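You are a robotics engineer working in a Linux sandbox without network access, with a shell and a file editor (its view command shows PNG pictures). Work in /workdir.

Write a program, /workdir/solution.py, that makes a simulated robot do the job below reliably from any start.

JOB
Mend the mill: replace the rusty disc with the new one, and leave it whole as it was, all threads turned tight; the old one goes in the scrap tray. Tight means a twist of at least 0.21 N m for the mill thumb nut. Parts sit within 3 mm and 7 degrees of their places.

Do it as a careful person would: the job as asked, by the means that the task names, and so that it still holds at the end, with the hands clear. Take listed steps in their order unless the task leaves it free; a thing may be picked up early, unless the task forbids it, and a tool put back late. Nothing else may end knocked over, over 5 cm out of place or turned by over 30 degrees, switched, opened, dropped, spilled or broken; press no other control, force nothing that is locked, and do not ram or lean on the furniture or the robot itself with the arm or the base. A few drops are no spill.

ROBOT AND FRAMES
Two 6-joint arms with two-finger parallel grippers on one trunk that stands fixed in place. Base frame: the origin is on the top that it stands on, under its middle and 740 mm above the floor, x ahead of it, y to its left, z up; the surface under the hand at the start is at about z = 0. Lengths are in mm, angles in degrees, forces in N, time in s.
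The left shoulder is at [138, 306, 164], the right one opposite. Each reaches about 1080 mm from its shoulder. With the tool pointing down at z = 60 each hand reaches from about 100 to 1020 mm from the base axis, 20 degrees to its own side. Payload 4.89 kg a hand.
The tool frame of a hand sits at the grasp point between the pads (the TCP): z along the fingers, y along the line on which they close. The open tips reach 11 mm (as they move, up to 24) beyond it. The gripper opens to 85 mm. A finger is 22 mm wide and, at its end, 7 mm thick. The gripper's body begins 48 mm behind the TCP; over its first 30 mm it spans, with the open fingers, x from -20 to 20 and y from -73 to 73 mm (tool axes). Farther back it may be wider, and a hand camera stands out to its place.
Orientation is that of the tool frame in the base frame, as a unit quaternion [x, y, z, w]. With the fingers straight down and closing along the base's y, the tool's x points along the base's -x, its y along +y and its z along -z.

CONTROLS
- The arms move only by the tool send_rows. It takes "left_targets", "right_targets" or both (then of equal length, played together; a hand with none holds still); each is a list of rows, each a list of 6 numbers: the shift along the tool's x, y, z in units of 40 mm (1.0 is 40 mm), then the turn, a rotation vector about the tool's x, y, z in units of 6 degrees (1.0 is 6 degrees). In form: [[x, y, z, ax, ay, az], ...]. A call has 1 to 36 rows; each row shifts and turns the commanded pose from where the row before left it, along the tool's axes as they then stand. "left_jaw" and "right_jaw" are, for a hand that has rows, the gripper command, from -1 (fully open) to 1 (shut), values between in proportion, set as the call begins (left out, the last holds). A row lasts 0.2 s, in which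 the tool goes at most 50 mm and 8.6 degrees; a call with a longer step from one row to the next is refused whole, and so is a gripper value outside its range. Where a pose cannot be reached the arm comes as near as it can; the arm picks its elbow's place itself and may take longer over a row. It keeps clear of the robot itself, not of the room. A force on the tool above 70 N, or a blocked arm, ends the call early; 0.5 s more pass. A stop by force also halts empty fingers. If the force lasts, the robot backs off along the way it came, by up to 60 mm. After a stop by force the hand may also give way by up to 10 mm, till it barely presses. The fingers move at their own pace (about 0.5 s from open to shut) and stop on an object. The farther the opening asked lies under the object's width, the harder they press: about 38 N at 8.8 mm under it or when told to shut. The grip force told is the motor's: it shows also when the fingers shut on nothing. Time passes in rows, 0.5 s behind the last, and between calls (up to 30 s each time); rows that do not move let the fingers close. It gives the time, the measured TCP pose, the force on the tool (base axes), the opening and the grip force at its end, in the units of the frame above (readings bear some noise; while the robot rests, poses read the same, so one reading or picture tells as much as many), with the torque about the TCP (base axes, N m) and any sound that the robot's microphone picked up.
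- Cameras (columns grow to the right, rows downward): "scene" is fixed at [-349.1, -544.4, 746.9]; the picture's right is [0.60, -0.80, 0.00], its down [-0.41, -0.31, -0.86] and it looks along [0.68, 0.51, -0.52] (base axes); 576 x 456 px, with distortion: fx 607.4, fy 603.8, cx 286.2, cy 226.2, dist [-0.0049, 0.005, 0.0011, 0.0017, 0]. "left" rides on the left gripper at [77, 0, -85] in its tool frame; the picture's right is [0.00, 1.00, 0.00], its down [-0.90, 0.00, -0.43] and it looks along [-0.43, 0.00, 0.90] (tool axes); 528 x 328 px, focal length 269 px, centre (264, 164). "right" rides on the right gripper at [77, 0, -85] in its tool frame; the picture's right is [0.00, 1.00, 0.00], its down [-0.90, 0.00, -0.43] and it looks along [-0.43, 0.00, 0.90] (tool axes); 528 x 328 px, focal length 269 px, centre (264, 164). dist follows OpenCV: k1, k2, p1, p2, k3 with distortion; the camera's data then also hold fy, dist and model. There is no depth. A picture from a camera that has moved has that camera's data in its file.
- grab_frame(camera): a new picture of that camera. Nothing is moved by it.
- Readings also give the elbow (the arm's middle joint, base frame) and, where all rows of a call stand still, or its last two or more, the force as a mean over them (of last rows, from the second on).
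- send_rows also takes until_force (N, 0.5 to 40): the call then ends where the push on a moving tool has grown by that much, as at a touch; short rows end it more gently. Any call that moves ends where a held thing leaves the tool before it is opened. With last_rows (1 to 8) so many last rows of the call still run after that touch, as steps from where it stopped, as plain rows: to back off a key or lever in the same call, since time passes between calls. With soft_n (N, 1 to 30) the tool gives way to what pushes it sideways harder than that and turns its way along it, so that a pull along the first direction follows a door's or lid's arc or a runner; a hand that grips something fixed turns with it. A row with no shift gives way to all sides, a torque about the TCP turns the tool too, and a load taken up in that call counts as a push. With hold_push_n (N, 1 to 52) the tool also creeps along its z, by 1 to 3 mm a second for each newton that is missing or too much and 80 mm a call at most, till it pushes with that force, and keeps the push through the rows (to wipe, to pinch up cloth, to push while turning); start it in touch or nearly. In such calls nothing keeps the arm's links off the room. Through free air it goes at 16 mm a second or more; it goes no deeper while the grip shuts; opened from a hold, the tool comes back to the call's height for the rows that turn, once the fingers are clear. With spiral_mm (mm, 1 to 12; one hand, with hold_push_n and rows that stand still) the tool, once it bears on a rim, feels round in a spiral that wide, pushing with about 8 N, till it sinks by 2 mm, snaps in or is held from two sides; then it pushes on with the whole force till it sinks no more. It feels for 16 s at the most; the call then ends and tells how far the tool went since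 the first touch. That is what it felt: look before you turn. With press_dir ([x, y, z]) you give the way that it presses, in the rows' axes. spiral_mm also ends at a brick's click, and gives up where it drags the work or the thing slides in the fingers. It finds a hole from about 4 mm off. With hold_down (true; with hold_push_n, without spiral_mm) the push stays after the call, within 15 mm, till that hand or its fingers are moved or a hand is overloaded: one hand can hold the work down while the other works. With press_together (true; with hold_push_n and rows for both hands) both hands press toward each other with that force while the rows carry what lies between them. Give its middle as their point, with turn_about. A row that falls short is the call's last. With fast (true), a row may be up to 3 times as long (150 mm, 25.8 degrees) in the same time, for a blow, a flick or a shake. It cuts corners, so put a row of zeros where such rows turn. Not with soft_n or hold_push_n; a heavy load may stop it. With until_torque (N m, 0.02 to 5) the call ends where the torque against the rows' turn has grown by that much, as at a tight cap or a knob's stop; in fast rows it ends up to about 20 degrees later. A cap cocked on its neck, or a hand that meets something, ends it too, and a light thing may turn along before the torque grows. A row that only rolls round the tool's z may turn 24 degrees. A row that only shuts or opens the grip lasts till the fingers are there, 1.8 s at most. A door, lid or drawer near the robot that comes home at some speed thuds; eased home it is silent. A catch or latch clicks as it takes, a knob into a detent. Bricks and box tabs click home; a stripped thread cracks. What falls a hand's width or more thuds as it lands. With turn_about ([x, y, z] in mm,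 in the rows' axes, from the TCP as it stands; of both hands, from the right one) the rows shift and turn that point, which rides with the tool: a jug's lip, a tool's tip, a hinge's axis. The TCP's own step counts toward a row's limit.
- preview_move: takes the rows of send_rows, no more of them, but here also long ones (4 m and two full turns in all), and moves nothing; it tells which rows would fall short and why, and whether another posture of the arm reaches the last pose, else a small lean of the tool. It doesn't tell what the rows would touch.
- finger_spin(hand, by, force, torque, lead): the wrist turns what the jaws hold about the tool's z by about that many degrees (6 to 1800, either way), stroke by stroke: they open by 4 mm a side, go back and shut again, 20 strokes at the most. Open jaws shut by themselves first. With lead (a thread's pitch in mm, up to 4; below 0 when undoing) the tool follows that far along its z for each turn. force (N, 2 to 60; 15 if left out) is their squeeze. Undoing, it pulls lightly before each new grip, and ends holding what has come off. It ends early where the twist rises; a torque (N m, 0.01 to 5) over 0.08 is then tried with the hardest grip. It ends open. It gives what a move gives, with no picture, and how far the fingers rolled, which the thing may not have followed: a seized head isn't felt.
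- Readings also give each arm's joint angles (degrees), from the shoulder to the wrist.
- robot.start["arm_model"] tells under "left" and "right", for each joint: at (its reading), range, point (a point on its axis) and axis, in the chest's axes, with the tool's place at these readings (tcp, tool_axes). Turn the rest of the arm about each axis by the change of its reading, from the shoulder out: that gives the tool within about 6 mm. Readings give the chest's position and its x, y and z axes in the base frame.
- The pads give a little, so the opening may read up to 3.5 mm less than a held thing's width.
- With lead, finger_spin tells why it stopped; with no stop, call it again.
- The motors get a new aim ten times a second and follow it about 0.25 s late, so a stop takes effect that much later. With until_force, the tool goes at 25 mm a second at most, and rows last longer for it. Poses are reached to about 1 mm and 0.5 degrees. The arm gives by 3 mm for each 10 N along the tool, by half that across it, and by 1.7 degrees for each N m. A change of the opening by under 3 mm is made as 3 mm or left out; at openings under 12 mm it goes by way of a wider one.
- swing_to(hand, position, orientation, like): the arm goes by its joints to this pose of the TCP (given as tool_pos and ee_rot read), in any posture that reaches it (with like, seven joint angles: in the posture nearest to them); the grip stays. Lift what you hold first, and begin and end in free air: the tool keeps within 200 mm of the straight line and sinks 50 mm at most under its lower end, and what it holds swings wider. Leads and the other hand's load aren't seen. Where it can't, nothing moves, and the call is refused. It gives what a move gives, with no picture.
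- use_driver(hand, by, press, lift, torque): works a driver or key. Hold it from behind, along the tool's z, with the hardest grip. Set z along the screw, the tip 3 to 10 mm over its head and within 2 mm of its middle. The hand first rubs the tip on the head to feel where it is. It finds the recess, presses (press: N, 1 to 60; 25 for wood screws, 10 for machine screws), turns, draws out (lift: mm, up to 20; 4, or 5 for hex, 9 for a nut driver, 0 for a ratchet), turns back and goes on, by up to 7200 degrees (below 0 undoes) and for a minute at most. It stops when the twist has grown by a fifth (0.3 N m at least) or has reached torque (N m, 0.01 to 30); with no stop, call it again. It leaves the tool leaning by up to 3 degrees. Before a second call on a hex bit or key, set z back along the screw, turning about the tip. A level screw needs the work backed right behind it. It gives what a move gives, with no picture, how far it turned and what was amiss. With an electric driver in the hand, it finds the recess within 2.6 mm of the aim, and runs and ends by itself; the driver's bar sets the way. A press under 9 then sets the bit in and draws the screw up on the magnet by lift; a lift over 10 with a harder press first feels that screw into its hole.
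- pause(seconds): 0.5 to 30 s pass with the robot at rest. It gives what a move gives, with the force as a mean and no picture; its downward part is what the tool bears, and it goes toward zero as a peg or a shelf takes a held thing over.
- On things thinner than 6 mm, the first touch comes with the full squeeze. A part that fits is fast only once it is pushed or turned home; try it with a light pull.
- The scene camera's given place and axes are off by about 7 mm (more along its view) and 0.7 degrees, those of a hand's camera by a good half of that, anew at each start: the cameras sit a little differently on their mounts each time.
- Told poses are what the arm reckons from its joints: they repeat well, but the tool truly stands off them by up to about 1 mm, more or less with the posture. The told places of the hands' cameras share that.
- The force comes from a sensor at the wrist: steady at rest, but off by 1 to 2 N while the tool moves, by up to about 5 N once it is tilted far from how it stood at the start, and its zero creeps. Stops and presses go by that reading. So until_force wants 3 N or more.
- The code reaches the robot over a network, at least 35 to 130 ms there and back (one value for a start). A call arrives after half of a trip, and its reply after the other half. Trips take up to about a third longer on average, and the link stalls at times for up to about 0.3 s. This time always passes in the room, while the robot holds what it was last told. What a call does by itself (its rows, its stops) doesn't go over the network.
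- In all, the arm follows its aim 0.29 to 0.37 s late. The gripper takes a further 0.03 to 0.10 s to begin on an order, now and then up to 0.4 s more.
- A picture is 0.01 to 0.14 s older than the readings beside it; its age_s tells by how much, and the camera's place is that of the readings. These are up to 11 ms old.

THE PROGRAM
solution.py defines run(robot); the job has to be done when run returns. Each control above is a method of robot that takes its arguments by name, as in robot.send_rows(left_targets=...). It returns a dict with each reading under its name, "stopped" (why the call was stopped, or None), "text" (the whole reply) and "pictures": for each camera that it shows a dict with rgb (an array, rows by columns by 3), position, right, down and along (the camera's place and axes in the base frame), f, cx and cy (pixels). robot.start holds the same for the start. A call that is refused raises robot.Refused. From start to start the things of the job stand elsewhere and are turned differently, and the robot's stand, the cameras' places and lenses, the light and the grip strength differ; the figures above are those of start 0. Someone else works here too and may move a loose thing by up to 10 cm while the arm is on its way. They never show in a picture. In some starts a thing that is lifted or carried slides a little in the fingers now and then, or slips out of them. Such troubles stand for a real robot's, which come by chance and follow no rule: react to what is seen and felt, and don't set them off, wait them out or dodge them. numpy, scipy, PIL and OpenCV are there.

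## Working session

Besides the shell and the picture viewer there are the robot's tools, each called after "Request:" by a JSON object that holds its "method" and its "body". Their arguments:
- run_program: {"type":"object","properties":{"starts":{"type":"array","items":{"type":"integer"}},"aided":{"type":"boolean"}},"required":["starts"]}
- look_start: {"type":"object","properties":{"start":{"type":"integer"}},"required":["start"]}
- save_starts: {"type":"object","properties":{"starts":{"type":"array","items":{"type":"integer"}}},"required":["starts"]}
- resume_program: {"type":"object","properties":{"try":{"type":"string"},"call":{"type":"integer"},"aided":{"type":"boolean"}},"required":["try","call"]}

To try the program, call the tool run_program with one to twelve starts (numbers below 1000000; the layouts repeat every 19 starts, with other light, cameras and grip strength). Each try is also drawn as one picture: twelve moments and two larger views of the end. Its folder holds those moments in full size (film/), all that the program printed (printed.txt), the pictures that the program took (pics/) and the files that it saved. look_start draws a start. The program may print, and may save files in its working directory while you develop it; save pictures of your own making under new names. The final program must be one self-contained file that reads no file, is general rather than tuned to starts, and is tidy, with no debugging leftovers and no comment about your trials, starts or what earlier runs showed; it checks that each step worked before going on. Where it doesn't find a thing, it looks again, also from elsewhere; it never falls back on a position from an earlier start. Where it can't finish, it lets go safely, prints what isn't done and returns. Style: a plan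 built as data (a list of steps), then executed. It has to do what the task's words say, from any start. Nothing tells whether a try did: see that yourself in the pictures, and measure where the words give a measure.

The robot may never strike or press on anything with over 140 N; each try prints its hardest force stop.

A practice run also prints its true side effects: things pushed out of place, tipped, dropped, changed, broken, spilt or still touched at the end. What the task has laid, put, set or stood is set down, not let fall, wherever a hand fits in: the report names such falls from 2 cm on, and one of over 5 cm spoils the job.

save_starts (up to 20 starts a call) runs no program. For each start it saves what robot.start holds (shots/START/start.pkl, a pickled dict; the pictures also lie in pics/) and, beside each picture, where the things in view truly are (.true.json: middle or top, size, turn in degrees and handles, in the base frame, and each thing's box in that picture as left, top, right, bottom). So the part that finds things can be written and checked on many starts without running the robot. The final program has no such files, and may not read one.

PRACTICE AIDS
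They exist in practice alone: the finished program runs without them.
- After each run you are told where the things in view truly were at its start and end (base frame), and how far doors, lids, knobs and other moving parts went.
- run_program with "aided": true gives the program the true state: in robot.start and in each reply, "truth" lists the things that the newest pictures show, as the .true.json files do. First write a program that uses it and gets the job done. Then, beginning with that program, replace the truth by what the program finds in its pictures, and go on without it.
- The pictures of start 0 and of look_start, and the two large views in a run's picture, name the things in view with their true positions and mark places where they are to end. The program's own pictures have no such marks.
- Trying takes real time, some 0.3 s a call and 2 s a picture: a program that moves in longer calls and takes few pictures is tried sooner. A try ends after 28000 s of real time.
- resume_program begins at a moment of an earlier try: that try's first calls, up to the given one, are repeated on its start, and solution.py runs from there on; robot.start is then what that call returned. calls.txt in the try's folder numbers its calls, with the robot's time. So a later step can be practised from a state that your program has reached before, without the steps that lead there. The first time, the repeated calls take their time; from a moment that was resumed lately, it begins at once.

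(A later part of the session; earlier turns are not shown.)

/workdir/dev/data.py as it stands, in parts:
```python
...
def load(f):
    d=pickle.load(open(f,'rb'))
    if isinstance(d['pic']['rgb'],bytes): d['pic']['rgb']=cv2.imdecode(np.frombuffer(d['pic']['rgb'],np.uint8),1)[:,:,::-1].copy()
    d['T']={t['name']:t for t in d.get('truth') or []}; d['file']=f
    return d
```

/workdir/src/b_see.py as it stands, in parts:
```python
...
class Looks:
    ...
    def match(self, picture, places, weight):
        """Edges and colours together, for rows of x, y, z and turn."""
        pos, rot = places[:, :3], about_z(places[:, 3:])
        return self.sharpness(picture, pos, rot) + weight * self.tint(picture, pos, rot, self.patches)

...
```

```bash
cd /workdir && cat src/d_job.py
```

```text
# ---------------------------------------------------------------- the work

class Mender:
    """The steps of the job. Each one can be begun again after `recover`, wherever its part has got to."""

    def __init__(self, robot):
        self.robot = robot
        self.arm = Arm(robot, "left")
        self.right_arm = Arm(robot, "right")
        self.mount = np.zeros(6)
        self.bench = Bench()
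        self.mill = None       # the foot of the spindle
        self.mounted = {}      # the places of the parts on the mill
        self.lying = {}        # those of the loose things on the bench
        self.mill_grips = {}   # how each part is held on the mill
        self.held = None       # the part in the fingers
        self.grip = None       # how it lies there

    # -- moving

    def route(self, target):
        """Up, across and down to the target."""
        here, height = self.arm.aim, CLEAR_HEIGHT + (self.grip.offset[2] if self.held else 20)
        if apart(target.pos, here.pos) < 30 and abs(nearest(target.yaw - here.yaw, 0, 360)) < 20:
            return [target]
        return [pose.at_height(height) for pose in (here, target) if pose.pos[2] < height - 3] + [target]

    def reaches(self, target):
        return self.arm.can_pass(self.route(target))

    def travel(self, target):
        for pose in self.route(target):
            self.arm.move(pose)

    # -- looking

    def look(self):
        self.arm.send([Arm.STILL])
        return Picture(self.robot.grab_frame(camera="left")["pictures"]["left"], self.mount)

    def bench_views(self):
        return [Pose(self.mill.pos + shift, 0, -10) for shift in BENCH_VIEWS]

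    def sight(self, picture, part, near, reach):
        """The part's place in the picture, or None. As far as the picture bears out what was known, that holds."""
        place, quality = locate(picture, part, near, reach)
        known = self.lying.get(part)
        place = place.turned_near(known.turn if known else self.mill.turn, part.period)
        if known and abs(place.turn - known.turn) <= part.doubt:
            place = replace(place, turn=known.turn)
        if known and apart(place.pos, known.pos) < 2.5 and quality > 0.5 * part.sure:
            return replace(place, pos=known.pos)
        taken = any(apart(place.pos, other.pos) < 15 for other in self.others(part).values())
        return place if quality > part.sure and not taken else None

    def guesses(self, part):
        """Where the part may be: at its last place, or wherever a wide view of the bench suggests it."""
        if part in self.lying:
            yield self.lying[part].pos
        for view in WIDE_VIEWS + self.bench_views():
            self.travel(view)
            picture = self.look()
            place, quality = locate(picture, part, picture.target, 450)
            if quality > 0.7 * part.sure:
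                yield place.pos

    def sightings(self, part):
        """The guesses that a look from straight above bears out."""
        yaw = self.mill.turn + self.mill_grips.get(part, LEANING_GRIPS[0]).yaw
        for near in self.guesses(part):
            views = [Pose(near + vec(ahead, 0, CLEAR_HEIGHT + 25), yaw) for ahead in (0, 120)]
            view = next(filter(self.reaches, views), None)
            if view:
                self.travel(view)
                picture = self.look()
                self.bench.add(picture)
                place = self.sight(picture, part, near, 150)
                if place:
                    yield place

    def inspect(self, part, place, grip):
        """Looks at a lying part from close by, with the hand upright if it reaches so."""
        pose = grip.pose(place)
        view = Pose(place.pos + (part.height + 65) * UP, pose.yaw)
        self.travel(view if not pose.lean or self.reaches(view) else pose.at_height(view.pos[2]))
        return self.sight(self.look(), part, place.pos, 30)

    def find_tray(self):
        for place in self.sightings(TRAY):
            self.lying[TRAY] = place
            return place
        raise Trouble("the scrap tray is not to be seen")

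    def has_slid(self):
        pose = self.arm.pose
        return abs(slide_of(self.look(), self.held, self.grip.place(pose), pose)) > 5.5

    def others(self, part):
        return {other: place for other, place in {**self.lying, **self.mounted}.items() if other is not part}

    # -- taking up

    def underside(self):
        return self.grip.place(self.arm.pose).pos[2]

    def shut_on(self, part, pose, top):
        """Comes down from above that height and shuts the fingers; tells whether they have the part."""
        arm = self.arm
        self.travel(pose.at_height(top + 35))
        arm.jaws(part.opening)
        if arm.feel(pose, 6):
            raise Trouble(f"the fingers met something on the way to the {part.name}")
        arm.settle(pose)
        arm.jaws(0)
        return abs(arm.width - part.width) < 3

    def hold(self, part, grip):
        self.mounted.pop(part, None)
        self.lying.pop(part, None)
        self.held, self.grip = part, grip
        self.arm.least_width = part.width - 4

    def best_grip(self, part, place):
        """The grip on a lying part that the arm can get to with the most room for the hand, or None."""
        self.bench.cap(place.pos, part.looks.radius + 15, 0)
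        room = {grip: self.bench.room(hand_balls(grip.pose(place), part.opening), vec(0, 0), self.others(part))
                for grip in (self.mill_grips[part], *part.on_bench)}
        grips = sorted(room, key=lambda grip: grip.cost - 3 * min(room[grip], 10))
        return next((grip for grip in grips if room[grip] > -25 and self.reaches(grip.pose(place))), None)

    def take_from_bench(self, part):
        for place in self.sightings(part):
            grip = self.best_grip(part, place)
            place = grip and self.inspect(part, place, grip)
            if place:
                self.lying[part] = place
                if not self.shut_on(part, grip.pose(place), part.height):
                    raise Trouble(f"the fingers did not get the {part.name}")
                return self.hold(part, grip)
        if part in self.lying and apart(self.lying[part].pos, self.mill.pos) < 15:
            self.mounted[part] = self.rest_of(part)
            del self.lying[part]
        raise Trouble(f"the {part.name} is not to be found within reach")

    def take_from_mill(self, part):
        grip = self.mill_grips[part]
        if not self.shut_on(part, grip.pose(self.mounted[part]), SPINDLE_TOP):
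            self.lying[part] = self.mill
            del self.mounted[part]
            raise Trouble(f"the {part.name} is not on the mill")
        self.hold(part, grip)

    def pick(self, part):
        """Takes the part up from wherever it is."""
        if part in self.mounted:
            self.take_from_mill(part)
        elif self.held is not part:
            self.take_from_bench(part)
        self.lift()

    def lift(self):
        arm = self.arm
        rise = SPINDLE_TOP + 12 - self.underside()
        if self.over_spindle() and rise > 0 and arm.feel(arm.aim.raised(rise), 30, step=5):
            raise Trouble(f"the {self.held.name} does not come off")
        arm.move(arm.aim.raised(CLEAR_HEIGHT - self.underside()))

    # -- putting down

    def over_spindle(self):
        return apart(self.grip.place(self.arm.pose).pos, self.mill.pos) < 15

    def rest_of(self, part):
        """Where a part comes to rest when it is let down over the spindle."""
        return self.mill.raised(part.seat + (THREAD if part is NUT else 0))

    def let_go(self):
        """Opens the fingers and draws them clear, noting where that leaves the part."""
        arm, part = self.arm, self.held
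        place = self.grip.place(arm.pose)
        if self.over_spindle():
            self.mounted[part] = replace(self.rest_of(part), turn=place.turn if part is NUT else self.mill.turn)
        else:
            self.lying[part] = replace(place, pos=vec(*place.pos[:2]))
        self.held, arm.least_width = None, 0
        arm.move(arm.aim.at_height(arm.pos[2] + 0.6))
        arm.jaws(part.opening)
        top = SPINDLE_TOP if part in self.mounted else part.height
        arm.move(arm.aim.at_height(max(top + 45, arm.pos[2] + 20)))

    def set_down(self, place):
        """Lowers the held part till it bears on what lies under it, and lets go."""
        pose = self.grip.pose(place)
        self.travel(pose.raised(50))
        if not self.arm.feel(pose.raised(-12), 5, step=3):
            raise Trouble(f"the {self.held.name} did not come to rest")
        if self.underside() > place.pos[2] + 12 and not self.has_slid():
            self.bench.block(place.pos, 40)
            raise Trouble(f"something lies under the {self.held.name}")
        self.let_go()

    def free_spot(self):
        """A place on the bench with room for the held part and for the hand, now and when it comes back."""
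        part, later = self.held, self.mill_grips[self.held]
        turn = nearest(self.mill.turn, self.mill.turn + later.yaw - self.grip.yaw, part.period)
        turns = {later: self.mill.turn, self.grip: turn}
        balls = [(about_z(turn) @ part.looks.middle, part.looks.radius)]
        for grip in turns:
            balls += hand_balls(grip.pose(Place(vec(0, 0), turns[grip])), part.opening)
        spots = self.bench.cells[::2, ::2].reshape(-1, 3)
        room = self.bench.room(balls, spots, self.others(part))
        cost = apart(spots, self.mill.pos + about_z(self.mill.turn) @ vec(*part.aside)) - 12 * np.minimum(room, 18)
        cost[(room < 3) | (apart(spots, self.arm.base) < 300)] = np.inf
        while np.isfinite(cost.min()):
            spot = spots[cost.argmin()]
            if all(self.reaches(grip.pose(Place(spot, turns[grip]))) for grip in turns):
                return Place(spot, turn)
            cost[apart(spots, spot) < 45] = np.inf
        raise Trouble(f"there is no room for the {part.name}")

    def thread_on(self):
        """Lowers the held part over the spindle till it is home, feeling for the hole and for the key."""
        arm, part = self.arm, self.held
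        place = self.rest_of(part)
        above = self.grip.pose(place).raised(SPINDLE_TOP - place.pos[2])
        self.travel(above.raised(40))
        if self.has_slid():
            raise Trouble(f"the {part.name} has slid in the fingers")
        arm.settle(above.raised(25))
        twists = iter((6, -6, 12, -12, 18, -18, 24, -24, 30))
        for _ in range(15):
            entered = self.underside() < SPINDLE_TOP - 14
            arm.feel(self.grip.pose(place).raised(-5), 12 if entered else 6, step=5)
            gap = self.underside() - place.pos[2]
            if gap < 3.5:
                return
            if not entered and self.underside() < SPINDLE_TOP - 14:
                continue
            if self.has_slid():
                raise Trouble(f"the {part.name} has slid in the fingers")
            if abs(gap - part.key) < 2.5:
                place = replace(place, turn=self.mill.turn + next(twists, 0))
                arm.move(arm.aim.raised(3))
                arm.move(self.grip.pose(place).at_height(arm.aim.pos[2]))
            else:
                arm.spiral(5, 8)
                place = replace(place, pos=vec(*self.grip.place(arm.pose).pos[:2], place.pos[2]))
        raise Trouble(f"the {part.name} does not go home")

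    def turn_true(self):
        """Turns the held part on its seat till it is seen to stand as it did at first."""
        arm, part = self.arm, self.held
        for _ in range(3):
            seen, _ = locate(self.look(), part, self.rest_of(part).pos, 1)
            error = nearest(seen.turn - self.mill.turn, 0, part.period)
            if abs(error) < 2.5:
                return
            if abs(error) > 20:
                break
            place = self.grip.place(arm.pose)
            arm.move(self.grip.pose(replace(place, turn=place.turn - error)).raised(0.5))
        raise Trouble(f"the {part.name} sits turned")

    # -- the nut

    def grip_nut(self, stroke):
        """Shuts the fingers on the nut's flats, with the wrist wound back for that stroke."""
        arm, place = self.arm, self.mounted[NUT]
        self.travel(Pose(self.mill.pos + (SPINDLE_TOP + 45) * UP, arm.aim.yaw))
        grip = self.mill_grips[NUT]
        grip = replace(grip, yaw=nearest(grip.yaw, arm.aim.yaw - arm.wind - stroke / 2 - place.turn, NUT.period))
        arm.move(grip.pose(place).at_height(SPINDLE_TOP + 45))
        if not self.shut_on(NUT, grip.pose(place), SPINDLE_TOP):
            raise Trouble("the fingers did not get the thumb nut")
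        return grip

    def turn_nut(self, stroke, **options):
        """Turns the nut along its thread; tells whether the stroke ran to its end."""
        arm, place = self.arm, self.mounted[NUT]
        before = arm.wind
        done = arm.roll(stroke, -PITCH * stroke / 360, **options)
        turned = stroke if done else arm.wind - before
        height = np.clip(place.pos[2] + PITCH * turned / 360, NUT.seat, NUT.seat + THREAD + PITCH)
        self.mounted[NUT] = Place(vec(*place.pos[:2], height), place.turn + turned)
        return done

    def regrip_nut(self, grip, stroke):
        """Opens, winds the wrist back and shuts again; tells the new grip."""
        arm, grip = self.arm, replace(grip, yaw=grip.yaw - stroke)
        arm.jaws(42)
        arm.roll(-stroke)
        arm.settle(grip.pose(self.mounted[NUT]))
        arm.jaws(0)
        if abs(arm.width - NUT.width) > 3:
            raise Trouble("the fingers lost the thumb nut")
        return grip

    # -- the steps

    def clear_right_arm(self):
        for pose in [self.right_arm.aim.at_height(480), *RIGHT_ARM_WAY]:
            self.right_arm.move(pose)

    def find_mill(self):
        """Finds the mill, then looks at it from four sides, which also tells how the camera sits."""
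        self.mount, pictures = np.zeros(6), []
        for view in WIDE_VIEWS:
            self.travel(view)
            pictures.append(self.look())
        mill, quality = max((locate(picture, MILL, picture.target, 400) for picture in pictures), key=lambda f: f[1])
        if quality > MILL.sure:
            self.travel(Pose(mill.pos + (CLEAR_HEIGHT + 20) * UP))
            pictures.append(self.look())
            mill, quality = locate(pictures[-1], MILL, mill.pos, 50)
        if quality < MILL.sure:
            raise Trouble("the mill is not to be seen")
        for shift, yaw, lean in ((vec(0, 0, 225), 90, 0), (vec(0, 0, 225), -90, 0), (vec(30, 0, 280), 0, -20)):
            self.travel(Pose(mill.pos + shift, yaw, lean))
            pictures.append(self.look())
        mount, mill, misfit = calibrate(pictures[len(WIDE_VIEWS):], mill.turned_near(0, 360))
        if misfit > 0.8:
            raise Trouble("the views of the mill do not agree")
        self.mount, self.mill = mount, mill
        self.mounted = {part: mill.raised(part.seat) for part in STACK}
        for picture in pictures:
            picture.remount(mount)
            self.bench.add(picture)
        self.bench.block(mill.pos, 60)
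        self.bench.cap(mill.pos, 115, HOUSING_TOP)
        self.bench.block(mill.pos, 15)

    def survey(self):
        """Maps the free bench and finds the scrap tray."""
        for view in self.bench_views():
            self.travel(view)
            picture = self.look()
            self.bench.add(picture)
            tray, quality = locate(picture, TRAY, picture.target, 450)
            if quality > TRAY.sure and TRAY not in self.lying:
                self.lying[TRAY] = tray.turned_near(self.mill.turn, TRAY.period)
        tray = self.lying.get(TRAY) or self.find_tray()
        self.bench.cap(tray.pos, TRAY.looks.radius + 15, TRAY.height)

    def choose_grips(self):
        """Picks for each part a grip that the arm reaches on the mill, if possible with play to either side."""
        for part in (*STACK, NEW_DISC):
            def reach(grip):
                places = [Place(self.mill.pos + part.seat * UP, self.mill.turn + twist) for twist in (0, 7, -7)]
                return [self.reaches(grip.pose(place)) for place in places]

            self.mill_grips[part] = max(part.on_mill, key=reach)

    def unscrew(self):
        """Undoes the nut till it follows a light pull."""
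        arm = self.arm
        grip = self.grip_nut(STROKE)
        for _ in range(13):
            if not self.turn_nut(STROKE):
                raise Trouble("the thumb nut does not turn")
            near_end = self.mounted[NUT].pos[2] > NUT.seat + THREAD - 2 * PITCH
            if near_end and not arm.feel(arm.aim.raised(6), 7, step=2) and arm.width > NUT.width - 3:
                return self.hold(NUT, grip)
            grip = self.regrip_nut(grip, STROKE)
        raise Trouble("the thumb nut does not come off its thread")

    def lay_aside(self, part):
        self.pick(part)
        self.set_down(self.free_spot())
        if not self.inspect(part, self.lying[part], self.grip):
            raise Trouble(f"the {part.name} is not where it was put")

    def scrap(self):
        self.pick(OLD_DISC)
        tray = self.find_tray()
        places = [Place(tray.pos + TRAY_FLOOR * UP, self.mill.turn + turn) for turn in (0, 45, -45, 90, -90, 135)]
        place = next((place for place in places if self.reaches(self.grip.pose(place))), None)
        if not place:
            raise Trouble("the scrap tray is out of reach")
        self.set_down(place)
        if apart(self.find_tray().pos, self.lying[OLD_DISC].pos) > 30:
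            raise Trouble("the rusty disc missed the scrap tray")

    def put_on(self, part):
        if part in self.mounted:
            self.lay_aside(part)
        self.pick(part)
        if self.grip is not self.mill_grips[part]:
            raise Trouble(f"the {part.name} lay awkwardly")
        self.thread_on()
        if part.spins:
            self.turn_true()
        self.let_go()

    def tighten(self):
        """Runs the nut down till the twist rises, then draws it tight by small turns."""
        arm = self.arm
        grip = self.grip_nut(-STROKE)
        for _ in range(13):
            near_end = self.mounted[NUT].pos[2] < NUT.seat + 1.6 * PITCH
            if not self.turn_nut(-STROKE, step=9 if near_end else 22.5, until_torque=0.12):
                break
            grip = self.regrip_nut(grip, -STROKE)
        else:
            raise Trouble("the thumb nut does not take its thread")
        for _ in range(15):
            if not self.turn_nut(-4, step=2) or arm.twist > TIGHT:
                break
        if arm.twist < TIGHT:
            raise Trouble("the thumb nut does not draw tight")
        self.withdraw()
        if self.mounted[NUT].pos[2] > NUT.seat + 2 * PITCH:
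            raise Trouble("the thumb nut binds above its seat")

    def check_mill(self):
        self.travel(Pose(self.mill.pos + (CLEAR_HEIGHT + 20) * UP))
        place, quality = locate(self.look(), MILL, self.mill.pos, 20)
        self.travel(WIDE_VIEWS[-1])
        turned = abs(nearest(place.turn - self.mill.turn, 0, 360))
        if quality < MILL.sure or apart(place.pos, self.mill.pos) > 3 or turned > 7:
            raise Trouble("the mill does not look as it did")

    # -- when something goes wrong

    def withdraw(self):
        """Opens the empty fingers a little and draws them straight up."""
        arm = self.arm
        arm.jaws(min(max(arm.width + 14, 35), 85))
        arm.move(arm.aim.at_height(max(arm.pos[2], CLEAR_HEIGHT + 20)))

    def fingers_empty(self):
        on_spindle = apart(self.arm.pos, self.mill.pos) < 15 and self.arm.pos[2] < SPINDLE_TOP + 25
        return self.arm.width < (11 if on_spindle else 3)

    def recover(self):
        """Leaves the hand empty, open and high up. A held part goes to a free spot or, failing that, straight down."""
        for tries_left in (3, 2, 1, 0):
            try:
                if self.held and self.fingers_empty():
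                    self.let_go()
                elif self.held and tries_left > 1:
                    self.lift()
                    self.set_down(self.free_spot())
                elif self.held:
                    self.arm.feel(self.arm.aim.at_height(10), 5)
                    self.let_go()
                return self.withdraw()
            except Trouble:
                continue


PLAN = [
    ("move the right arm out of the way", Mender.clear_right_arm),
    ("find the mill", Mender.find_mill),
    ("look over the bench", Mender.survey),
    ("choose how to hold the parts", Mender.choose_grips),
    ("undo the thumb nut", Mender.unscrew),
    ("take off the thumb nut", Mender.lay_aside, NUT),
    ("take off the crank", Mender.lay_aside, CRANK),
    ("take off the hopper", Mender.lay_aside, HOPPER),
    ("take off the auger", Mender.lay_aside, AUGER),
    ("take off the runner", Mender.lay_aside, RUNNER),
    ("put the rusty disc in the scrap tray", Mender.scrap),
    ("lay the new disc ready", Mender.lay_aside, NEW_DISC),
    ("put on the new disc", Mender.put_on, NEW_DISC),
    ("put on the runner", Mender.put_on, RUNNER),
    ("put on the auger", Mender.put_on, AUGER),
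    ("put on the hopper", Mender.put_on, HOPPER),
    ("put on the crank", Mender.put_on, CRANK),
    ("put on the thumb nut", Mender.put_on, NUT),
    ("screw the thumb nut tight", Mender.tighten),
    ("check the mill and draw the hand clear", Mender.check_mill),
]


def succeeds(mender, title, step, *arguments):
    for _ in range(ATTEMPTS):
        try:
            step(mender, *arguments)
            return True
        except Trouble as trouble:
            print(f"Could not {title}: {trouble}.")
            mender.recover()
    return False


def run(robot):
    mender = Mender(robot)
    for number, step in enumerate(PLAN):
        if not succeeds(mender, *step):
            print("Not done: " + "; ".join(title for title, *_ in PLAN[number:]) + ".")
            return
    print("The mill is mended.")
```

```bash
cd /workdir && cat dev/log.py dev/exp_drop.py dev/data.py dev/show.py dev/fallen.py dev/maps.py; ls runs/020_start19 runs/020_start19/film | head -80; cat runs/020_start19/calls.txt | tail -5
```

```text
# ---- development only
import pickle, sys
NAMES = {'thumb nut':'mill thumb nut','crank':'mill crank','hopper':'corn hopper','auger':'feed auger','runner':'mill runner','rusty disc':'rusty disc','new disc':'new disc','scrap tray':'scrap tray','mill':'corn hopper'}
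class Tap:
    def __init__(s, robot):
        s.r = robot; s.start = robot.start; s.Refused = robot.Refused; s.n = 0; s.k = 0; s.f = open('log.txt','w',buffering=1); s.truth = {}; s.seen = {}; s.m = None; s.last = robot.start
        s.keep(robot.start)
    def keep(s, r):
        s.seen = {t['name']: t for t in r.get('truth') or []}; s.truth.update(s.seen)
    def __getattr__(s, name):
        def call(**k):
            who = []; f = sys._getframe(1)
            while f and len(who) < 4:
                if f.f_code.co_name not in ('wrapped', '<genexpr>', 'follow'): who.append(f.f_code.co_name)
                f = f.f_back
            s.n += 1
            r = getattr(s.r, name)(**k)
            if name == 'grab_frame':
                s.keep(r); s.k += 1; p = dict(r['pictures'][k['camera']]); m = s.m
                p['rgb'] = cv2.imencode('.png', p['rgb'][:, :, ::-1])[1].tobytes()
                held = getattr(m.held, 'name', None)
                pickle.dump(dict(pic=p, truth=r.get('truth'), pos=m.arm.pos, rot=m.arm.rot, width=m.arm.width, held=held, who=who, step=s.step_, call=s.n,
                                 grip=m.grip and (m.grip.offset, m.grip.yaw, m.grip.lean), mount=m.mount, mill=m.mill and (m.mill.pos, m.mill.turn),
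                                 lying={q.name: (l.pos, l.turn) for q, l in m.lying.items()}), open('p%03d.pkl' % s.k, 'wb'))
                o = ''
                if held and NAMES[held] in s.seen:
                    t = true_place(held, s.seen); e = m.grip.place(m.arm.pose)
                    o = 'HELD %s off %s turn %.1f tilt %s' % (held, np.round(about_z(-m.arm.pose.yaw) @ (t.pos - e.pos), 1), nearest(t.turn - e.turn, 0, m.held.period), s.seen[NAMES[held]]['tilt'])
                print(s.n, 'PIC p%03d' % s.k, who[1:3], o, file=s.f)
            elif name != 'preview_move':
                h = 'right' if 'right_targets' in k else 'left'; R = Rotation.from_quat(r[h+'_ee_rot']).as_matrix(); s.last = r
                ex = {a: b for a, b in r.items() if not a.startswith(('left_', 'right_', 'chest', 'pictures', 'truth', 'text', 'arm_model', 't', 'stopped')) and 'allow' not in a}
                st = (r['stopped'] or '').replace('(left hand)', '').replace('the force on the tool changed by as much as was asked', 'FORCE').replace('; the commanded pose is now the measured one', '')
                if who[1] != 'look' or st or ex: print(s.n, 't%.0f' % r['t'], '<'.join(who[1:]), r[h+'_tool_pos'], 'yaw %.1f tilt %.1f' % (math.degrees(math.atan2(-R[0,1], R[1,1])), math.degrees(math.acos(min(1, -R[2,2])))), 'F', r[h+'_contact_force'], 'T', r[h+'_torque'][2], 'w', r[h+'_width'], st[:160], ex or '', file=s.f)
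            elif 'every row is in reach' not in r['text']: print(s.n, 'preview', who[2:], r['text'][:140].replace('\n',' '), file=s.f)
            return r
        return call
    step_ = ''
def true_place(name, truth):
    t = truth[NAMES[name]]; turn = t['yaw'] + 90; p = vec(*t['centre'][:2], t['foot_top_z'][0])
    if name == 'crank': p = p + about_z(turn) @ vec(0, 39.75)
    return Place(p, turn)
TAP = []
def note(text):
    if TAP: print('   #', text, file=TAP[0].f)
_init = Mender.__init__
def init(self, robot): _init(self, robot); robot.m = self
Mender.__init__ = init
_succeeds = succeeds
def succeeds(mender, title, step, *a):
    TAP[0].step_ = title; note('STEP ' + title)
    def wrapped(*a):
        try: step(*a)
        except Trouble as t: note('TROUBLE %s' % t); raise
    return _succeeds(mender, title, wrapped, *a)
_locate = locate
def locate(picture, part, near, reach, depth_step=0):
    p, q = _locate(picture, part, near, reach, depth_step)
    if TAP and sys._getframe(1).f_code.co_name not in ('calibrate', 'fit_at'):
        s = TAP[0]; o = ''
        if NAMES[part.name] in s.truth:
            t = true_place(part.name, s.truth); o = 'err %s %.1f tilt %s%s' % (np.round(p.pos - t.pos, 1), nearest(p.turn - t.turn, 0, part.period), s.truth[NAMES[part.name]]['tilt'], '' if NAMES[part.name] in s.seen else ' (not in view)')
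        k = s.m.lying.get(part)
        note('LOCATE %s q %.2f at %s %.0f reach %d %s %s' % (part.name, q, np.round(p.pos[:2], 1), p.turn, reach, 'known %.1f %.1f' % (apart(k.pos, p.pos), nearest(p.turn - k.turn, 0, part.period)) if k else '', o))
    return p, q
_calibrate = calibrate
def calibrate(*a):
    r = _calibrate(*a); note('CALIBRATE mount %s mill %s %.1f misfit %.2f' % (np.round(r[0], 1), np.round(r[1].pos[:2], 1), r[1].turn, r[2])); return r
_slide_of = slide_of
def slide_of(*a):
    r = _slide_of(*a); note('SLIDE %s %.1f' % (a[1].name, r)); return r
def _spy(name):
    old = getattr(Mender, name)
    def wrapped(self, *a):
        r = old(self, *a); note('%s %s' % (name.upper(), (np.round(r.pos - self.mill.pos)[:2], round(r.turn)) if isinstance(r, Place) else r and (r.yaw, r.lean))); return r
    setattr(Mender, name, wrapped)
_spy('free_spot'); _spy('best_grip')
_run = run
def run(robot): TAP[:] = [Tap(robot)]; _run(TAP[0])


# ---- experiment: how do the parts land
def truth_of(m, part):
    return m.robot.seen.get(NAMES[part.name])
def xdrop(m, part):
    rng = m.rng; arm = m.arm
    for k in range(3):
        m.pick(part)
        spot = m.free_spot(); h = float(rng.choice([50, 110, 200]))
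        over_mill = k == 0 and part is m.victim
        if over_mill:
            spot = Place(m.mill.pos + about_z(rng.uniform(0, 360)) @ vec(rng.uniform(0, 30), 0), m.grip.place(arm.pose).turn); h = 198
        pose = m.grip.pose(spot).raised(h)
        d = about_z(rng.uniform(0, 360)) @ vec(1, 0) * (0 if over_mill else 1)
        m.travel(replace(pose, pos=pose.pos - 30 * d))
        arm.least_width = 0
        way = arm.way_to(replace(pose, pos=pose.pos + 30 * d + 30 * UP), 20)
        arm.follow(way, left_jaw=1 - 2 * min(85, part.width + 8) / 85)
        m.held = None
        arm.move(arm.aim.at_height(320))
        t = None
        for view in [Pose(vec(*spot.pos[:2], 330), -90)] + m.bench_views() + WIDE_VIEWS:
            if not m.reaches(view): continue
            m.travel(view); m.look(); t = truth_of(m, part)
            if t: break
        note('DROP %s h %d mill %s from %s -> %s' % (part.name, h, over_mill, np.round(spot.pos[:2]), t))
        if not t: return
        c = vec(*t['centre'][:2])
        if t['tilt'] < 3 and t['foot_top_z'][0] < 3:
            m.lying[part] = true_place(part.name, m.robot.seen).turned_near(0, part.period)
            if apart(c, m.mill.pos) < 110 or c[0] > m.mill.pos[0] + 350: return
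            continue
        m.bench.block(c, part.looks.radius + 30)
        for z, sh in ((315, 0), (315, 60), (200, 0), (430, 120)):
            view = Pose(c + z * UP + about_z(rng.uniform(0, 360)) @ vec(sh, 0), float(rng.choice([-90, 0, 90, -45])))
            if view.pos[0] > m.mill.pos[0] + 320: view.pos[0] = m.mill.pos[0] + 320
            if z < 300 and (apart(c, m.mill.pos) < 130 or c[1] < m.mill.pos[1]): continue
            if m.reaches(view): m.travel(view); m.look()
        if apart(c, m.mill.pos) < 70: raise SystemExit
        return
def xinit(m):
    m.rng = np.random.default_rng(int(m.robot.start['pictures']['left']['rgb'].sum()))
    m.victim = [None, None, NUT, CRANK][m.rng.integers(4)]
    TRAY_KEEP = m.lying[TRAY]
    globals()['NUT'].__dict__['aside'] = (230, 330); HOPPER.__dict__['aside'] = (230, 520)
ATTEMPTS = 2
PLAN = PLAN[:5] + [('x', xinit)] + [('drop ' + p.name, xdrop, p) for p in (NUT, CRANK, HOPPER, AUGER, RUNNER, OLD_DISC)]
_run2 = run
def run(robot):
    try: _run2(robot)
    except SystemExit: pass
import pickle,glob,cv2,numpy as np,sys
def lib():
    g={'__name__':'lib'}; import types; m=types.ModuleType('lib'); sys.modules['lib']=m
    exec(''.join(open(f).read() for f in sorted(glob.glob('/workdir/src/*.py')))+open('/workdir/dev/log.py').read(),m.__dict__); return m
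def load(f):
    d=pickle.load(open(f,'rb'))
    if isinstance(d['pic']['rgb'],bytes): d['pic']['rgb']=cv2.imdecode(np.frombuffer(d['pic']['rgb'],np.uint8),1)[:,:,::-1].copy()
    d['T']={t['name']:t for t in d.get('truth') or []}; d['file']=f
    return d
from data import *
L=lib()
def overlay(d,P,part,place,text=''):
    im=cv2.resize(d['pic']['rgb'][:,:,::-1],None,fx=2,fy=2,interpolation=cv2.INTER_CUBIC)
    if part is not None:
        for u in P.project(place.pos+part.looks.edges[:,:3]@L.about_z(place.turn).T): cv2.circle(im,(int(u[0]*2+1),int(u[1]*2+1)),1,(255,0,255),-1)
    cv2.putText(im,d['file'][-24:]+' '+text,(5,20),0,.6,(0,255,255),2); return im
def sheet(ims,cols,name='/workdir/v/a.png',scale=1):
    while len(ims)%cols: ims.append(ims[0]*0)
    cv2.imwrite(name,cv2.resize(np.vstack([np.hstack(ims[i:i+cols]) for i in range(0,len(ims),cols)]),None,fx=scale,fy=scale,interpolation=cv2.INTER_AREA))
if __name__=='__main__':
    sheet([overlay(load('/workdir/runs/'+f+'.pkl'),None,None,None) for f in sys.argv[2:]],int(sys.argv[1]),scale=.5)
from show import *
name=sys.argv[1]; maxd=float(sys.argv[2]); ims=[]; R=float(sys.argv[3]) if len(sys.argv)>3 else 80
for f in sorted(glob.glob('/workdir/runs/02[01]*/p*.pkl')):
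    d=load(f); t=d['T'].get(L.NAMES[name])
    if not t or t['tilt']<8 or d['held']==name: continue
    P=L.Picture(d['pic'],d['mount']); c=np.array(t['centre']); dist=P.local(c)[2]
    u=P.project(c)
    if dist>maxd or not(20<u[0]<508 and 20<u[1]<308): continue
    if f[-20:-9] in [k[-20:-9] for k,_ in ims[-int(sys.argv[4]) if len(sys.argv)>4 else -2:][:1]] and len(ims)>=(int(sys.argv[4]) if len(sys.argv)>4 else 2): continue
    s=256/(2*R*P.focal/dist); M=np.array([[s,0,128-s*u[0]],[0,s,128-s*u[1]]])
    im=cv2.warpAffine(d['pic']['rgb'][:,:,::-1],M,(256,256),flags=cv2.INTER_CUBIC)
    cv2.putText(im,'%s t%d y%d d%d'%(f[-11:-4],t['tilt'],t['yaw'],dist),(3,14),0,.45,(0,255,255),1); ims.append((f,im))
sheet([i for _,i in ims][:25],5); print(len(ims))
from show import *
ims=[]
for r in sys.argv[1:]:
    fs=sorted(glob.glob('/workdir/runs/%s/p*.pkl'%r)); D=[load(f) for f in fs[:10]]
    mount=D[-1]['mount']; mill=D[-1]['mill'][0]; B=L.Bench()
    for d in D[:9]: B.add(L.Picture(d['pic'],mount))
    h=B.heights; im=np.dstack([np.where(h==0,200,60)]*3).astype(np.uint8)
    ix=lambda p:(int((p[1]+700)/5),int((p[0]+100)/5))
    cv2.circle(im,ix(mill),3,(0,0,255),-1); cv2.circle(im,ix((60,420)),15,(255,0,0),1); cv2.circle(im,ix((60,-420)),15,(255,0,0),1)
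    for k in (400,450): cv2.line(im,ix(mill+(k,-700,0)),ix(mill+(k,900,0)),(0,160,0),1)
    cv2.line(im,ix(mill+(-500,540,0)),ix(mill+(500,540,0)),(0,160,0),1)
    im=np.ascontiguousarray(im[::-1,::-1]); cv2.putText(im,r,(3,12),0,.4,(0,255,255),1); ims.append(im)
sheet(ims,4)
runs/020_start19:
calls.txt
film
film.png
log.txt
p001.pkl
p002.pkl
p003.pkl
p004.pkl
p005.pkl
p006.pkl
p007.pkl
p008.pkl
p009.pkl
p010.pkl
p011.pkl
p012.pkl
p013.pkl
p014.pkl
p015.pkl
p016.pkl
p017.pkl
p018.pkl
p019.pkl
p020.pkl
p021.pkl
p022.pkl
p023.pkl
p024.pkl
p025.pkl
p026.pkl
p027.pkl
p028.pkl
p029.pkl
p030.pkl
p031.pkl
p032.pkl
p033.pkl
p034.pkl
p035.pkl
p036.pkl
p037.pkl
p038.pkl
p039.pkl
p040.pkl
p041.pkl
p042.pkl
p043.pkl
p044.pkl
p045.pkl
p046.pkl
pics
printed.txt
solution.py

runs/020_start19/film:
00_0s.png
01_39s.png
02_77s.png
03_101s.png
04_144s.png
05_203s.png
06_285s.png
07_397s.png
08_546s.png
09_645s.png
10_754s.png
11_871s.png
534 861.5 s send_rows
535 867.2 s send_rows
536 868.2 s send_rows
537 868.3 s grab_frame
538 870.6 s send_rows
```

View /workdir/start0/pics/000_scene.png

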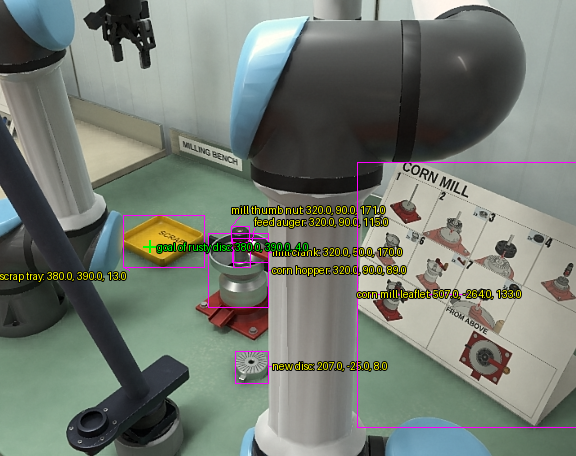

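```bash
cd /workdir && for f in runs/01[5-9]*/log.txt runs/020*/log.txt; do grep -n -B4 "TROUBLE the part slipped" $f | grep -v "preview\|LOCATE\|--" | cut -c1-210 | sed "s|^|${f:5:11} |" ; done 2>/dev/null | head -90
```

```text
019_start3/ 182-176 t316 move<lift<pick [220.1, -54.2, 314.2] yaw -89.9 tilt 32.9 F [1.5, 2.5, -4.6] T -0.14 w 56.0  
019_start3/ 183-   # FREE_SPOT (array([210., 210.]), 0)
019_start3/ 184-178 t318 move<travel<set_down [431.1, 155.7, 314.8] yaw -89.9 tilt 33.2 F [1.7, 2.6, -4.2] T -0.15 w 56.0  
019_start3/ 185-179 t320 move<travel<set_down [429.4, 153.9, 74.0] yaw -90.1 tilt 33.1 F [1.5, 2.9, -1.0] T -0.12 w 0.0 stopped in row 7 : the held thing left the tool {'heard': 'thud'}
019_start3/ 186:   # TROUBLE the part slipped out of the fingers
019_start3/ 257-256 t428 feel<shut_on<take_from_bench [320.6, -216.8, 23.9] yaw 49.2 tilt 20.1 F [-0.7, -0.7, 1.0] T 0.04 w 72.5  
019_start3/ 258-257 t429 move<settle<shut_on [320.6, -216.8, 24.1] yaw 49.2 tilt 20.2 F [-0.4, -0.8, 1.0] T 0.05 w 72.5  
019_start3/ 259-258 t430 jaws<shut_on<take_from_bench [320.3, -216.8, 24.2] yaw 49.2 tilt 20.0 F [-0.9, -0.5, 0.7] T 0.03 w 56.0  
019_start3/ 260-259 t432 move<lift<pick [320.0, -216.5, 167.5] yaw 49.0 tilt 19.8 F [-0.7, -0.8, 0.4] T 0.02 w 0.0 stopped in row 5 : the held thing left the tool 
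019_start3/ 261:   # TROUBLE the part slipped out of the fingers
020_start19 278-306 t494 move<settle<shut_on [648.9, 284.9, 24.3] yaw 89.5 tilt 33.3 F [0.4, -0.7, -0.1] T 0.13 w 72.4  
020_start19 279-307 t495 move<settle<shut_on [650.4, 284.7, 24.5] yaw 89.6 tilt 33.3 F [0.1, -0.9, -0.5] T 0.1 w 72.4  
020_start19 280-308 t497 jaws<shut_on<take_from_bench [650.5, 284.7, 24.6] yaw 89.6 tilt 32.8 F [0.3, -0.4, -0.1] T 0.08 w 56.0  
020_start19 281-309 t499 move<lift<pick [649.9, 286.3, 314.4] yaw 89.4 tilt 32.8 F [0.1, -1.2, -1.0] T 0.07 w 16.7 stopped in row 9 : the held thing left the tool {'heard': 'thud'}
020_start19 282:   # TROUBLE the part slipped out of the fingers
020_start21 209-232 t374 move<settle<shut_on [270.4, -103.6, 70.3] yaw -89.8 tilt 32.9 F [0.7, 0.7, 0.6] T -0.04 w 72.5  
020_start21 210-233 t374 move<settle<shut_on [270.4, -105.3, 70.1] yaw -89.8 tilt 32.9 F [0.9, 0.9, 0.5] T -0.06 w 72.5  
020_start21 211-234 t377 jaws<shut_on<take_from_mill [270.3, -105.1, 70.5] yaw -89.8 tilt 32.9 F [0.6, 1.0, 0.8] T -0.08 w 56.1  
020_start21 212-235 t379 feel<lift<pick [270.3, -105.1, 109.3] yaw -89.7 tilt 32.9 F [2.1, 0.7, 0.1] T 0.02 w 8.0 stopped in row 9 : the held thing left the tool 
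020_start21 213:   # TROUBLE the part slipped out of the fingers
020_start21 370-398 t634 feel<shut_on<take_from_bench [579.9, 430.4, 100.3] yaw 90.5 tilt 0.2 F [-0.6, 0.2, 0.4] T 0.01 w 35.3  
020_start21 371-399 t635 move<settle<shut_on [579.9, 430.4, 100.4] yaw 90.5 tilt 0.2 F [-0.6, 0.4, 0.2] T 0.01 w 35.3  
020_start21 372-400 t636 jaws<shut_on<take_from_bench [579.7, 430.3, 100.5] yaw 90.4 tilt 0.3 F [-1.3, 0.1, 0.7] T -0.03 w 8.0  
020_start21 373-401 t638 move<lift<pick [579.8, 430.2, 210.7] yaw 90.4 tilt 0.2 F [-0.4, 0.7, -0.2] T -0.02 w 0.0 stopped in row 4 : the held thing left the tool 
020_start21 374:   # TROUBLE the part slipped out of the fingers
020_start22 113-139 t202 move<settle<shut_on [219.5, -60.3, 170.9] yaw 90.0 tilt 0.1 F [-0.3, 0.2, 0.2] T 0.01 w 54.9  
020_start22 114-140 t204 jaws<shut_on<take_from_mill [219.5, -60.4, 171.0] yaw 90.0 tilt 0.1 F [-0.3, 0.0, 0.6] T 0.02 w 28.8  
020_start22 115-141 t207 feel<lift<pick [219.4, -60.0, 216.6] yaw 90.0 tilt 0.1 F [-0.4, 0.1, -1.7] T -0.02 w 28.8  
020_start22 116-142 t208 move<lift<pick [218.9, -60.0, 317.5] yaw 90.0 tilt 0.2 F [-0.6, 0.2, -0.5] T 0.0 w 0.0 stopped in row 3 : the held thing left the tool {'heard': 'thud'}
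020_start22 117:   # TROUBLE the part slipped out of the fingers
020_start23 183-206 t330 move<lift<pick [219.4, -55.0, 314.4] yaw -89.7 tilt 32.9 F [1.2, -0.1, -2.5] T -0.15 w 55.9  
020_start23 184-   # FREE_SPOT (array([210., 210.]), 0)
020_start23 185-208 t332 move<travel<set_down [430.7, 153.6, 314.0] yaw -89.7 tilt 33.1 F [1.3, -0.6, -2.6] T -0.15 w 55.9  
020_start23 186-209 t334 move<travel<set_down [430.7, 154.3, 127.0] yaw -90.1 tilt 33.2 F [1.2, -0.6, 0.7] T -0.12 w 0.0 stopped in row 6 : the held thing left the tool {'heard': 'thud'}
020_start23 187:   # TROUBLE the part slipped out of the fingers
020_start23 336-366 t562 move<settle<shut_on [369.6, 431.9, 67.2] yaw -89.8 tilt 0.2 F [0.4, 0.5, 0.2] T 0.0 w 60.3  
020_start23 337-367 t563 move<settle<shut_on [370.2, 430.9, 67.3] yaw -89.8 tilt 0.2 F [0.8, 0.0, 0.4] T -0.01 w 60.3  
020_start23 338-368 t564 jaws<shut_on<take_from_bench [370.2, 430.9, 67.3] yaw -89.8 tilt 0.2 F [0.2, 0.2, 0.8] T -0.02 w 29.6  
020_start23 339-369 t566 move<lift<pick [370.1, 430.7, 194.6] yaw -89.8 tilt 0.3 F [0.5, 0.3, -0.3] T -0.01 w 0.0 stopped in row 5 : the held thing left the tool 
020_start23 340:   # TROUBLE the part slipped out of the fingers
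020_start34 240-267 t410 move<settle<shut_on [229.8, -224.0, 23.9] yaw -100.5 tilt 20.0 F [-0.7, 0.9, -1.2] T -0.07 w 72.5  
020_start34 241-268 t411 move<settle<shut_on [229.8, -223.9, 23.8] yaw -100.5 tilt 20.0 F [-0.8, 0.9, -1.5] T -0.08 w 72.5  
020_start34 242-269 t412 jaws<shut_on<take_from_bench [229.2, -223.6, 24.0] yaw -100.5 tilt 20.0 F [0.3, 0.8, -1.2] T -0.01 w 55.9  
020_start34 243-270 t414 move<lift<pick [229.0, -224.0, 151.5] yaw -100.6 tilt 20.0 F [-0.2, 0.2, -0.8] T -0.02 w 0.0 stopped in row 5 : the held thing left the tool 
020_start34 244:   # TROUBLE the part slipped out of the fingers
020_start34 318-348 t518 feel<shut_on<take_from_bench [237.1, -228.4, 23.7] yaw -107.7 tilt 20.1 F [-0.4, 0.9, 0.3] T -0.07 w 72.5  
020_start34 319-349 t519 move<settle<shut_on [237.0, -228.3, 23.7] yaw -107.7 tilt 20.1 F [-0.1, 0.9, -0.1] T -0.07 w 72.5  
020_start34 320-350 t521 jaws<shut_on<take_from_bench [236.9, -228.4, 23.8] yaw -107.3 tilt 20.1 F [-0.1, 0.6, -0.2] T -0.01 w 55.9  
020_start34 321-351 t523 move<lift<pick [236.6, -227.9, 239.9] yaw -107.5 tilt 20.1 F [-0.2, 1.2, -1.4] T -0.03 w 0.0 stopped in row 7 : the held thing left the tool {'heard': 'thud'}
020_start34 322:   # TROUBLE the part slipped out of the fingers
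020_start34 373-407 t594 feel<shut_on<take_from_bench [540.4, 134.8, 24.1] yaw 90.6 tilt 32.8 F [-1.0, 1.6, -0.9] T -0.08 w 72.5  
020_start34 374-408 t595 move<settle<shut_on [540.4, 134.8, 24.2] yaw 90.5 tilt 32.8 F [-0.7, 1.5, -1.1] T -0.07 w 72.5  
020_start34 375-409 t596 jaws<shut_on<take_from_bench [540.4, 134.7, 24.2] yaw 90.6 tilt 32.9 F [-0.8, 1.8, -1.1] T -0.09 w 55.9  
020_start34 376-410 t598 move<lift<pick [540.3, 134.4, 191.9] yaw 90.3 tilt 32.8 F [0.2, 1.0, -1.3] T -0.01 w 0.0 stopped in row 6 : the held thing left the tool 
020_start34 377:   # TROUBLE the part slipped out of the fingers
020_start34 393-428 t626 feel<shut_on<take_from_bench [534.0, 135.6, 24.2] yaw 90.4 tilt 33.1 F [0.1, 1.2, -1.1] T 0.01 w 72.0  
020_start34 394-429 t627 move<settle<shut_on [533.9, 135.6, 24.2] yaw 90.4 tilt 33.1 F [0.0, 1.3, -1.0] T 0.0 w 72.0  
020_start34 395-430 t628 jaws<shut_on<take_from_bench [533.7, 135.5, 24.2] yaw 90.3 tilt 33.1 F [0.3, 1.1, -1.2] T 0.0 w 55.9  
020_start34 396-431 t630 move<lift<pick [533.4, 135.6, 199.9] yaw 90.5 tilt 32.9 F [-0.4, 1.7, -1.5] T -0.05 w 0.0 stopped in row 6 : the held thing left the tool 
020_start34 397:   # TROUBLE the part slipped out of the fingers
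```

```bash
cd /workdir && grep -h "DROP" runs/021*/log.txt | python3 -c "
import sys,re
for l in sys.stdin:
    m=re.match(r'\s*# DROP (.*) h (\d+) mill (\w+) from \[(.*?)\] -> (.*)',l)
    t=eval(m[5])
    if t is None: print(m[1],m[2],m[3],'not seen'); continue
    f=[float(x) for x in m[4].split()]
    d=((t['centre'][0]-f[0])**2+(t['centre'][1]-f[1])**2)**.5
    print('%-11s h%s %s d%3.0f tilt %s z %s size %s'%(m[1],m[2],'MILL' if m[3]=='True' else '',d,t['tilt'],t['foot_top_z'],t.get('size')))
" | sort | awk '{print}' | head -150; python3 -c "
import sys; sys.path.insert(0,'dev')
from data import *
d=load('runs/021_start45/p030.pkl'); print(d['truth'])"
```

```text
auger       h110  d 27 tilt 91 z [-6.0, 34.0] size [30.0, 30.0, 75.0]
auger       h110  d 29 tilt 0 z [0.0, 75.0] size [30.0, 30.0, 75.0]
auger       h110  d 65 tilt 91 z [-6.0, 34.0] size [30.0, 30.0, 75.0]
auger       h110  d 84 tilt 91 z [-6.0, 34.0] size [30.0, 30.0, 75.0]
auger       h200  d 29 tilt 0 z [0.0, 75.0] size [30.0, 30.0, 75.0]
auger       h200  d 30 tilt 0 z [0.0, 75.0] size [30.0, 30.0, 75.0]
auger       h200  d 77 tilt 91 z [-6.0, 34.0] size [30.0, 30.0, 75.0]
auger       h50  d  4 tilt 0 z [0.0, 75.0] size [30.0, 30.0, 75.0]
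auger       h50  d 30 tilt 0 z [0.0, 75.0] size [30.0, 30.0, 75.0]
auger       h50  d126 tilt 91 z [-6.0, 34.0] size [30.0, 30.0, 75.0]
auger 110 False not seen
crank       h110  d 11 tilt 0 z [0.0, 52.0] size [108.0, 29.0, 52.0]
crank       h198 MILL d213 tilt 90 z [-3.0, 29.0] size [108.0, 29.0, 52.0]
crank       h200  d 81 tilt 90 z [-3.0, 29.0] size [108.0, 29.0, 52.0]
crank       h200  d 91 tilt 90 z [-3.0, 29.0] size [108.0, 29.0, 52.0]
crank       h200  d112 tilt 90 z [1.0, 54.0] size [108.0, 29.0, 52.0]
crank       h50  d 20 tilt 0 z [0.0, 52.0] size [108.0, 29.0, 52.0]
crank       h50  d 36 tilt 0 z [0.0, 52.0] size [108.0, 29.0, 52.0]
crank       h50  d 39 tilt 0 z [0.0, 52.0] size [108.0, 29.0, 52.0]
crank 200 False not seen
hopper      h110  d 98 tilt 81 z [-52.0, 156.0] size [160.0, 116.0, 100.0]
hopper      h200  d170 tilt 102 z [-67.0, 147.0] size [160.0, 116.0, 100.0]
hopper      h200  d170 tilt 120 z [-54.0, 144.0] size [160.0, 116.0, 100.0]
hopper      h200  d184 tilt 108 z [-43.0, 126.0] size [160.0, 116.0, 100.0]
hopper      h50  d 24 tilt 0 z [0.0, 100.0] size [160.0, 116.0, 100.0]
hopper      h50  d 37 tilt 0 z [0.0, 100.0] size [160.0, 116.0, 100.0]
hopper      h50  d 39 tilt 0 z [0.0, 100.0] size [160.0, 116.0, 100.0]
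hopper      h50  d 42 tilt 0 z [0.0, 100.0] size [160.0, 116.0, 100.0]
hopper 200 False not seen
runner      h110  d  8 tilt 0 z [0.0, 25.0] size [56.0, 56.0, 25.0]
runner      h110  d 20 tilt 0 z [0.0, 25.0] size [56.0, 56.0, 25.0]
runner      h110  d 30 tilt 0 z [0.0, 25.0] size [56.0, 56.0, 25.0]
runner      h110  d 32 tilt 0 z [0.0, 25.0] size [56.0, 56.0, 25.0]
runner      h110  d 33 tilt 0 z [0.0, 25.0] size [56.0, 56.0, 25.0]
runner      h200  d 12 tilt 0 z [0.0, 25.0] size [56.0, 56.0, 25.0]
runner      h200  d 27 tilt 0 z [0.0, 25.0] size [56.0, 56.0, 25.0]
runner      h200  d 29 tilt 0 z [0.0, 25.0] size [56.0, 56.0, 25.0]
runner      h200  d 30 tilt 0 z [0.0, 25.0] size [56.0, 56.0, 25.0]
runner      h200  d 33 tilt 0 z [0.0, 25.0] size [56.0, 56.0, 25.0]
runner      h50  d  3 tilt 0 z [0.0, 25.0] size [56.0, 56.0, 25.0]
runner      h50  d 29 tilt 0 z [0.0, 25.0] size [56.0, 56.0, 25.0]
runner      h50  d 30 tilt 0 z [0.0, 25.0] size [56.0, 56.0, 25.0]
runner      h50  d 30 tilt 0 z [0.0, 25.0] size [56.0, 56.0, 25.0]
runner      h50  d 31 tilt 0 z [0.0, 25.0] size [56.0, 56.0, 25.0]
runner      h50  d 33 tilt 0 z [0.0, 25.0] size [56.0, 56.0, 25.0]
runner      h50  d 34 tilt 0 z [0.0, 25.0] size [56.0, 56.0, 25.0]
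runner 50 False not seen
rusty disc  h110  d 36 tilt 0 z [0.0, 16.0] size [74.0, 56.0, 16.0]
rusty disc  h110  d 45 tilt 0 z [0.0, 16.0] size [74.0, 56.0, 16.0]
rusty disc  h200  d 22 tilt 0 z [0.0, 16.0] size [74.0, 56.0, 16.0]
rusty disc  h200  d 24 tilt 0 z [0.0, 16.0] size [74.0, 56.0, 16.0]
rusty disc  h200  d 43 tilt 0 z [0.0, 16.0] size [74.0, 56.0, 16.0]
rusty disc  h50  d 31 tilt 0 z [0.0, 16.0] size [74.0, 56.0, 16.0]
rusty disc 110 False not seen
rusty disc 200 False not seen
thumb nut   h110  d 24 tilt 0 z [0.0, 18.0] size [31.0, 31.0, 18.0]
thumb nut   h110  d 28 tilt 0 z [0.0, 18.0] size [31.0, 31.0, 18.0]
thumb nut   h110  d 29 tilt 0 z [0.0, 18.0] size [31.0, 31.0, 18.0]
thumb nut   h110  d 29 tilt 0 z [0.0, 18.0] size [31.0, 31.0, 18.0]
thumb nut   h110  d 69 tilt 90 z [-6.0, 35.0] size [31.0, 31.0, 18.0]
thumb nut   h110  d 84 tilt 0 z [0.0, 18.0] size [31.0, 31.0, 18.0]
thumb nut   h110  d 92 tilt 90 z [-6.0, 35.0] size [31.0, 31.0, 18.0]
thumb nut   h198 MILL d  2 tilt 125 z [83.0, 129.0] size [31.0, 31.0, 18.0]
thumb nut   h198 MILL d 14 tilt 125 z [82.0, 128.0] size [31.0, 31.0, 18.0]
thumb nut   h198 MILL d 15 tilt 78 z [98.0, 134.0] size [31.0, 31.0, 18.0]
thumb nut   h198 MILL d 25 tilt 164 z [102.0, 131.0] size [31.0, 31.0, 18.0]
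thumb nut   h200  d 30 tilt 0 z [0.0, 18.0] size [31.0, 31.0, 18.0]
thumb nut   h200  d 32 tilt 0 z [0.0, 18.0] size [31.0, 31.0, 18.0]
thumb nut   h200  d 85 tilt 180 z [0.0, 18.0] size [31.0, 31.0, 18.0]
thumb nut   h200  d187 tilt 180 z [0.0, 18.0] size [31.0, 31.0, 18.0]
thumb nut   h200  d250 tilt 90 z [-6.0, 35.0] size [31.0, 31.0, 18.0]
thumb nut   h50  d 29 tilt 0 z [0.0, 18.0] size [31.0, 31.0, 18.0]
thumb nut   h50  d 30 tilt 0 z [0.0, 18.0] size [31.0, 31.0, 18.0]
thumb nut   h50  d 31 tilt 0 z [0.0, 18.0] size [31.0, 31.0, 18.0]
thumb nut   h50  d 31 tilt 0 z [0.0, 18.0] size [31.0, 31.0, 18.0]
thumb nut   h50  d 89 tilt 180 z [0.0, 18.0] size [31.0, 31.0, 18.0]
thumb nut 50 False not seen
[{'name': 'new disc', 'centre': [261.0, -34.0, 8.0], 'size': [74.0, 56.0, 16.0], 'yaw': -80.0, 'tilt': 0, 'foot_top_z': [0.0, 16.0]}, {'name': 'mill runner', 'centre': [420.0, 40.0, 74.0], 'size': [56.0, 56.0, 25.0], 'yaw': -90.0, 'tilt': 0, 'foot_top_z': [62.0, 87.0]}, {'name': 'feed auger', 'centre': [420.0, 40.0, 115.0], 'size': [30.0, 30.0, 75.0], 'yaw': -90.0, 'tilt': 0, 'foot_top_z': [78.0, 153.0]}, {'name': 'corn hopper', 'centre': [586.0, 688.0, 40.0], 'size': [160.0, 116.0, 100.0], 'yaw': 162.0, 'tilt': 102, 'foot_top_z': [-67.0, 147.0]}, {'name': 'mill crank', 'centre': [587.0, 256.0, 13.0], 'size': [108.0, 29.0, 52.0], 'yaw': -122.0, 'tilt': 90, 'foot_top_z': [-3.0, 29.0]}, {'name': 'mill thumb nut', 'centre': [581.0, 366.0, 14.0], 'size': [31.0, 31.0, 18.0], 'yaw': -30.0, 'tilt': 90, 'foot_top_z': [-6.0, 35.0]}, {'name': 'scrap', 'top': [480.0, 340.0, 4.0], 'size': [144.0, 124.0], 'yaw': -90.0}]
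```

```bash
cd /workdir/dev && python3 fallen.py crank 450 75 3
```

```text
16
```

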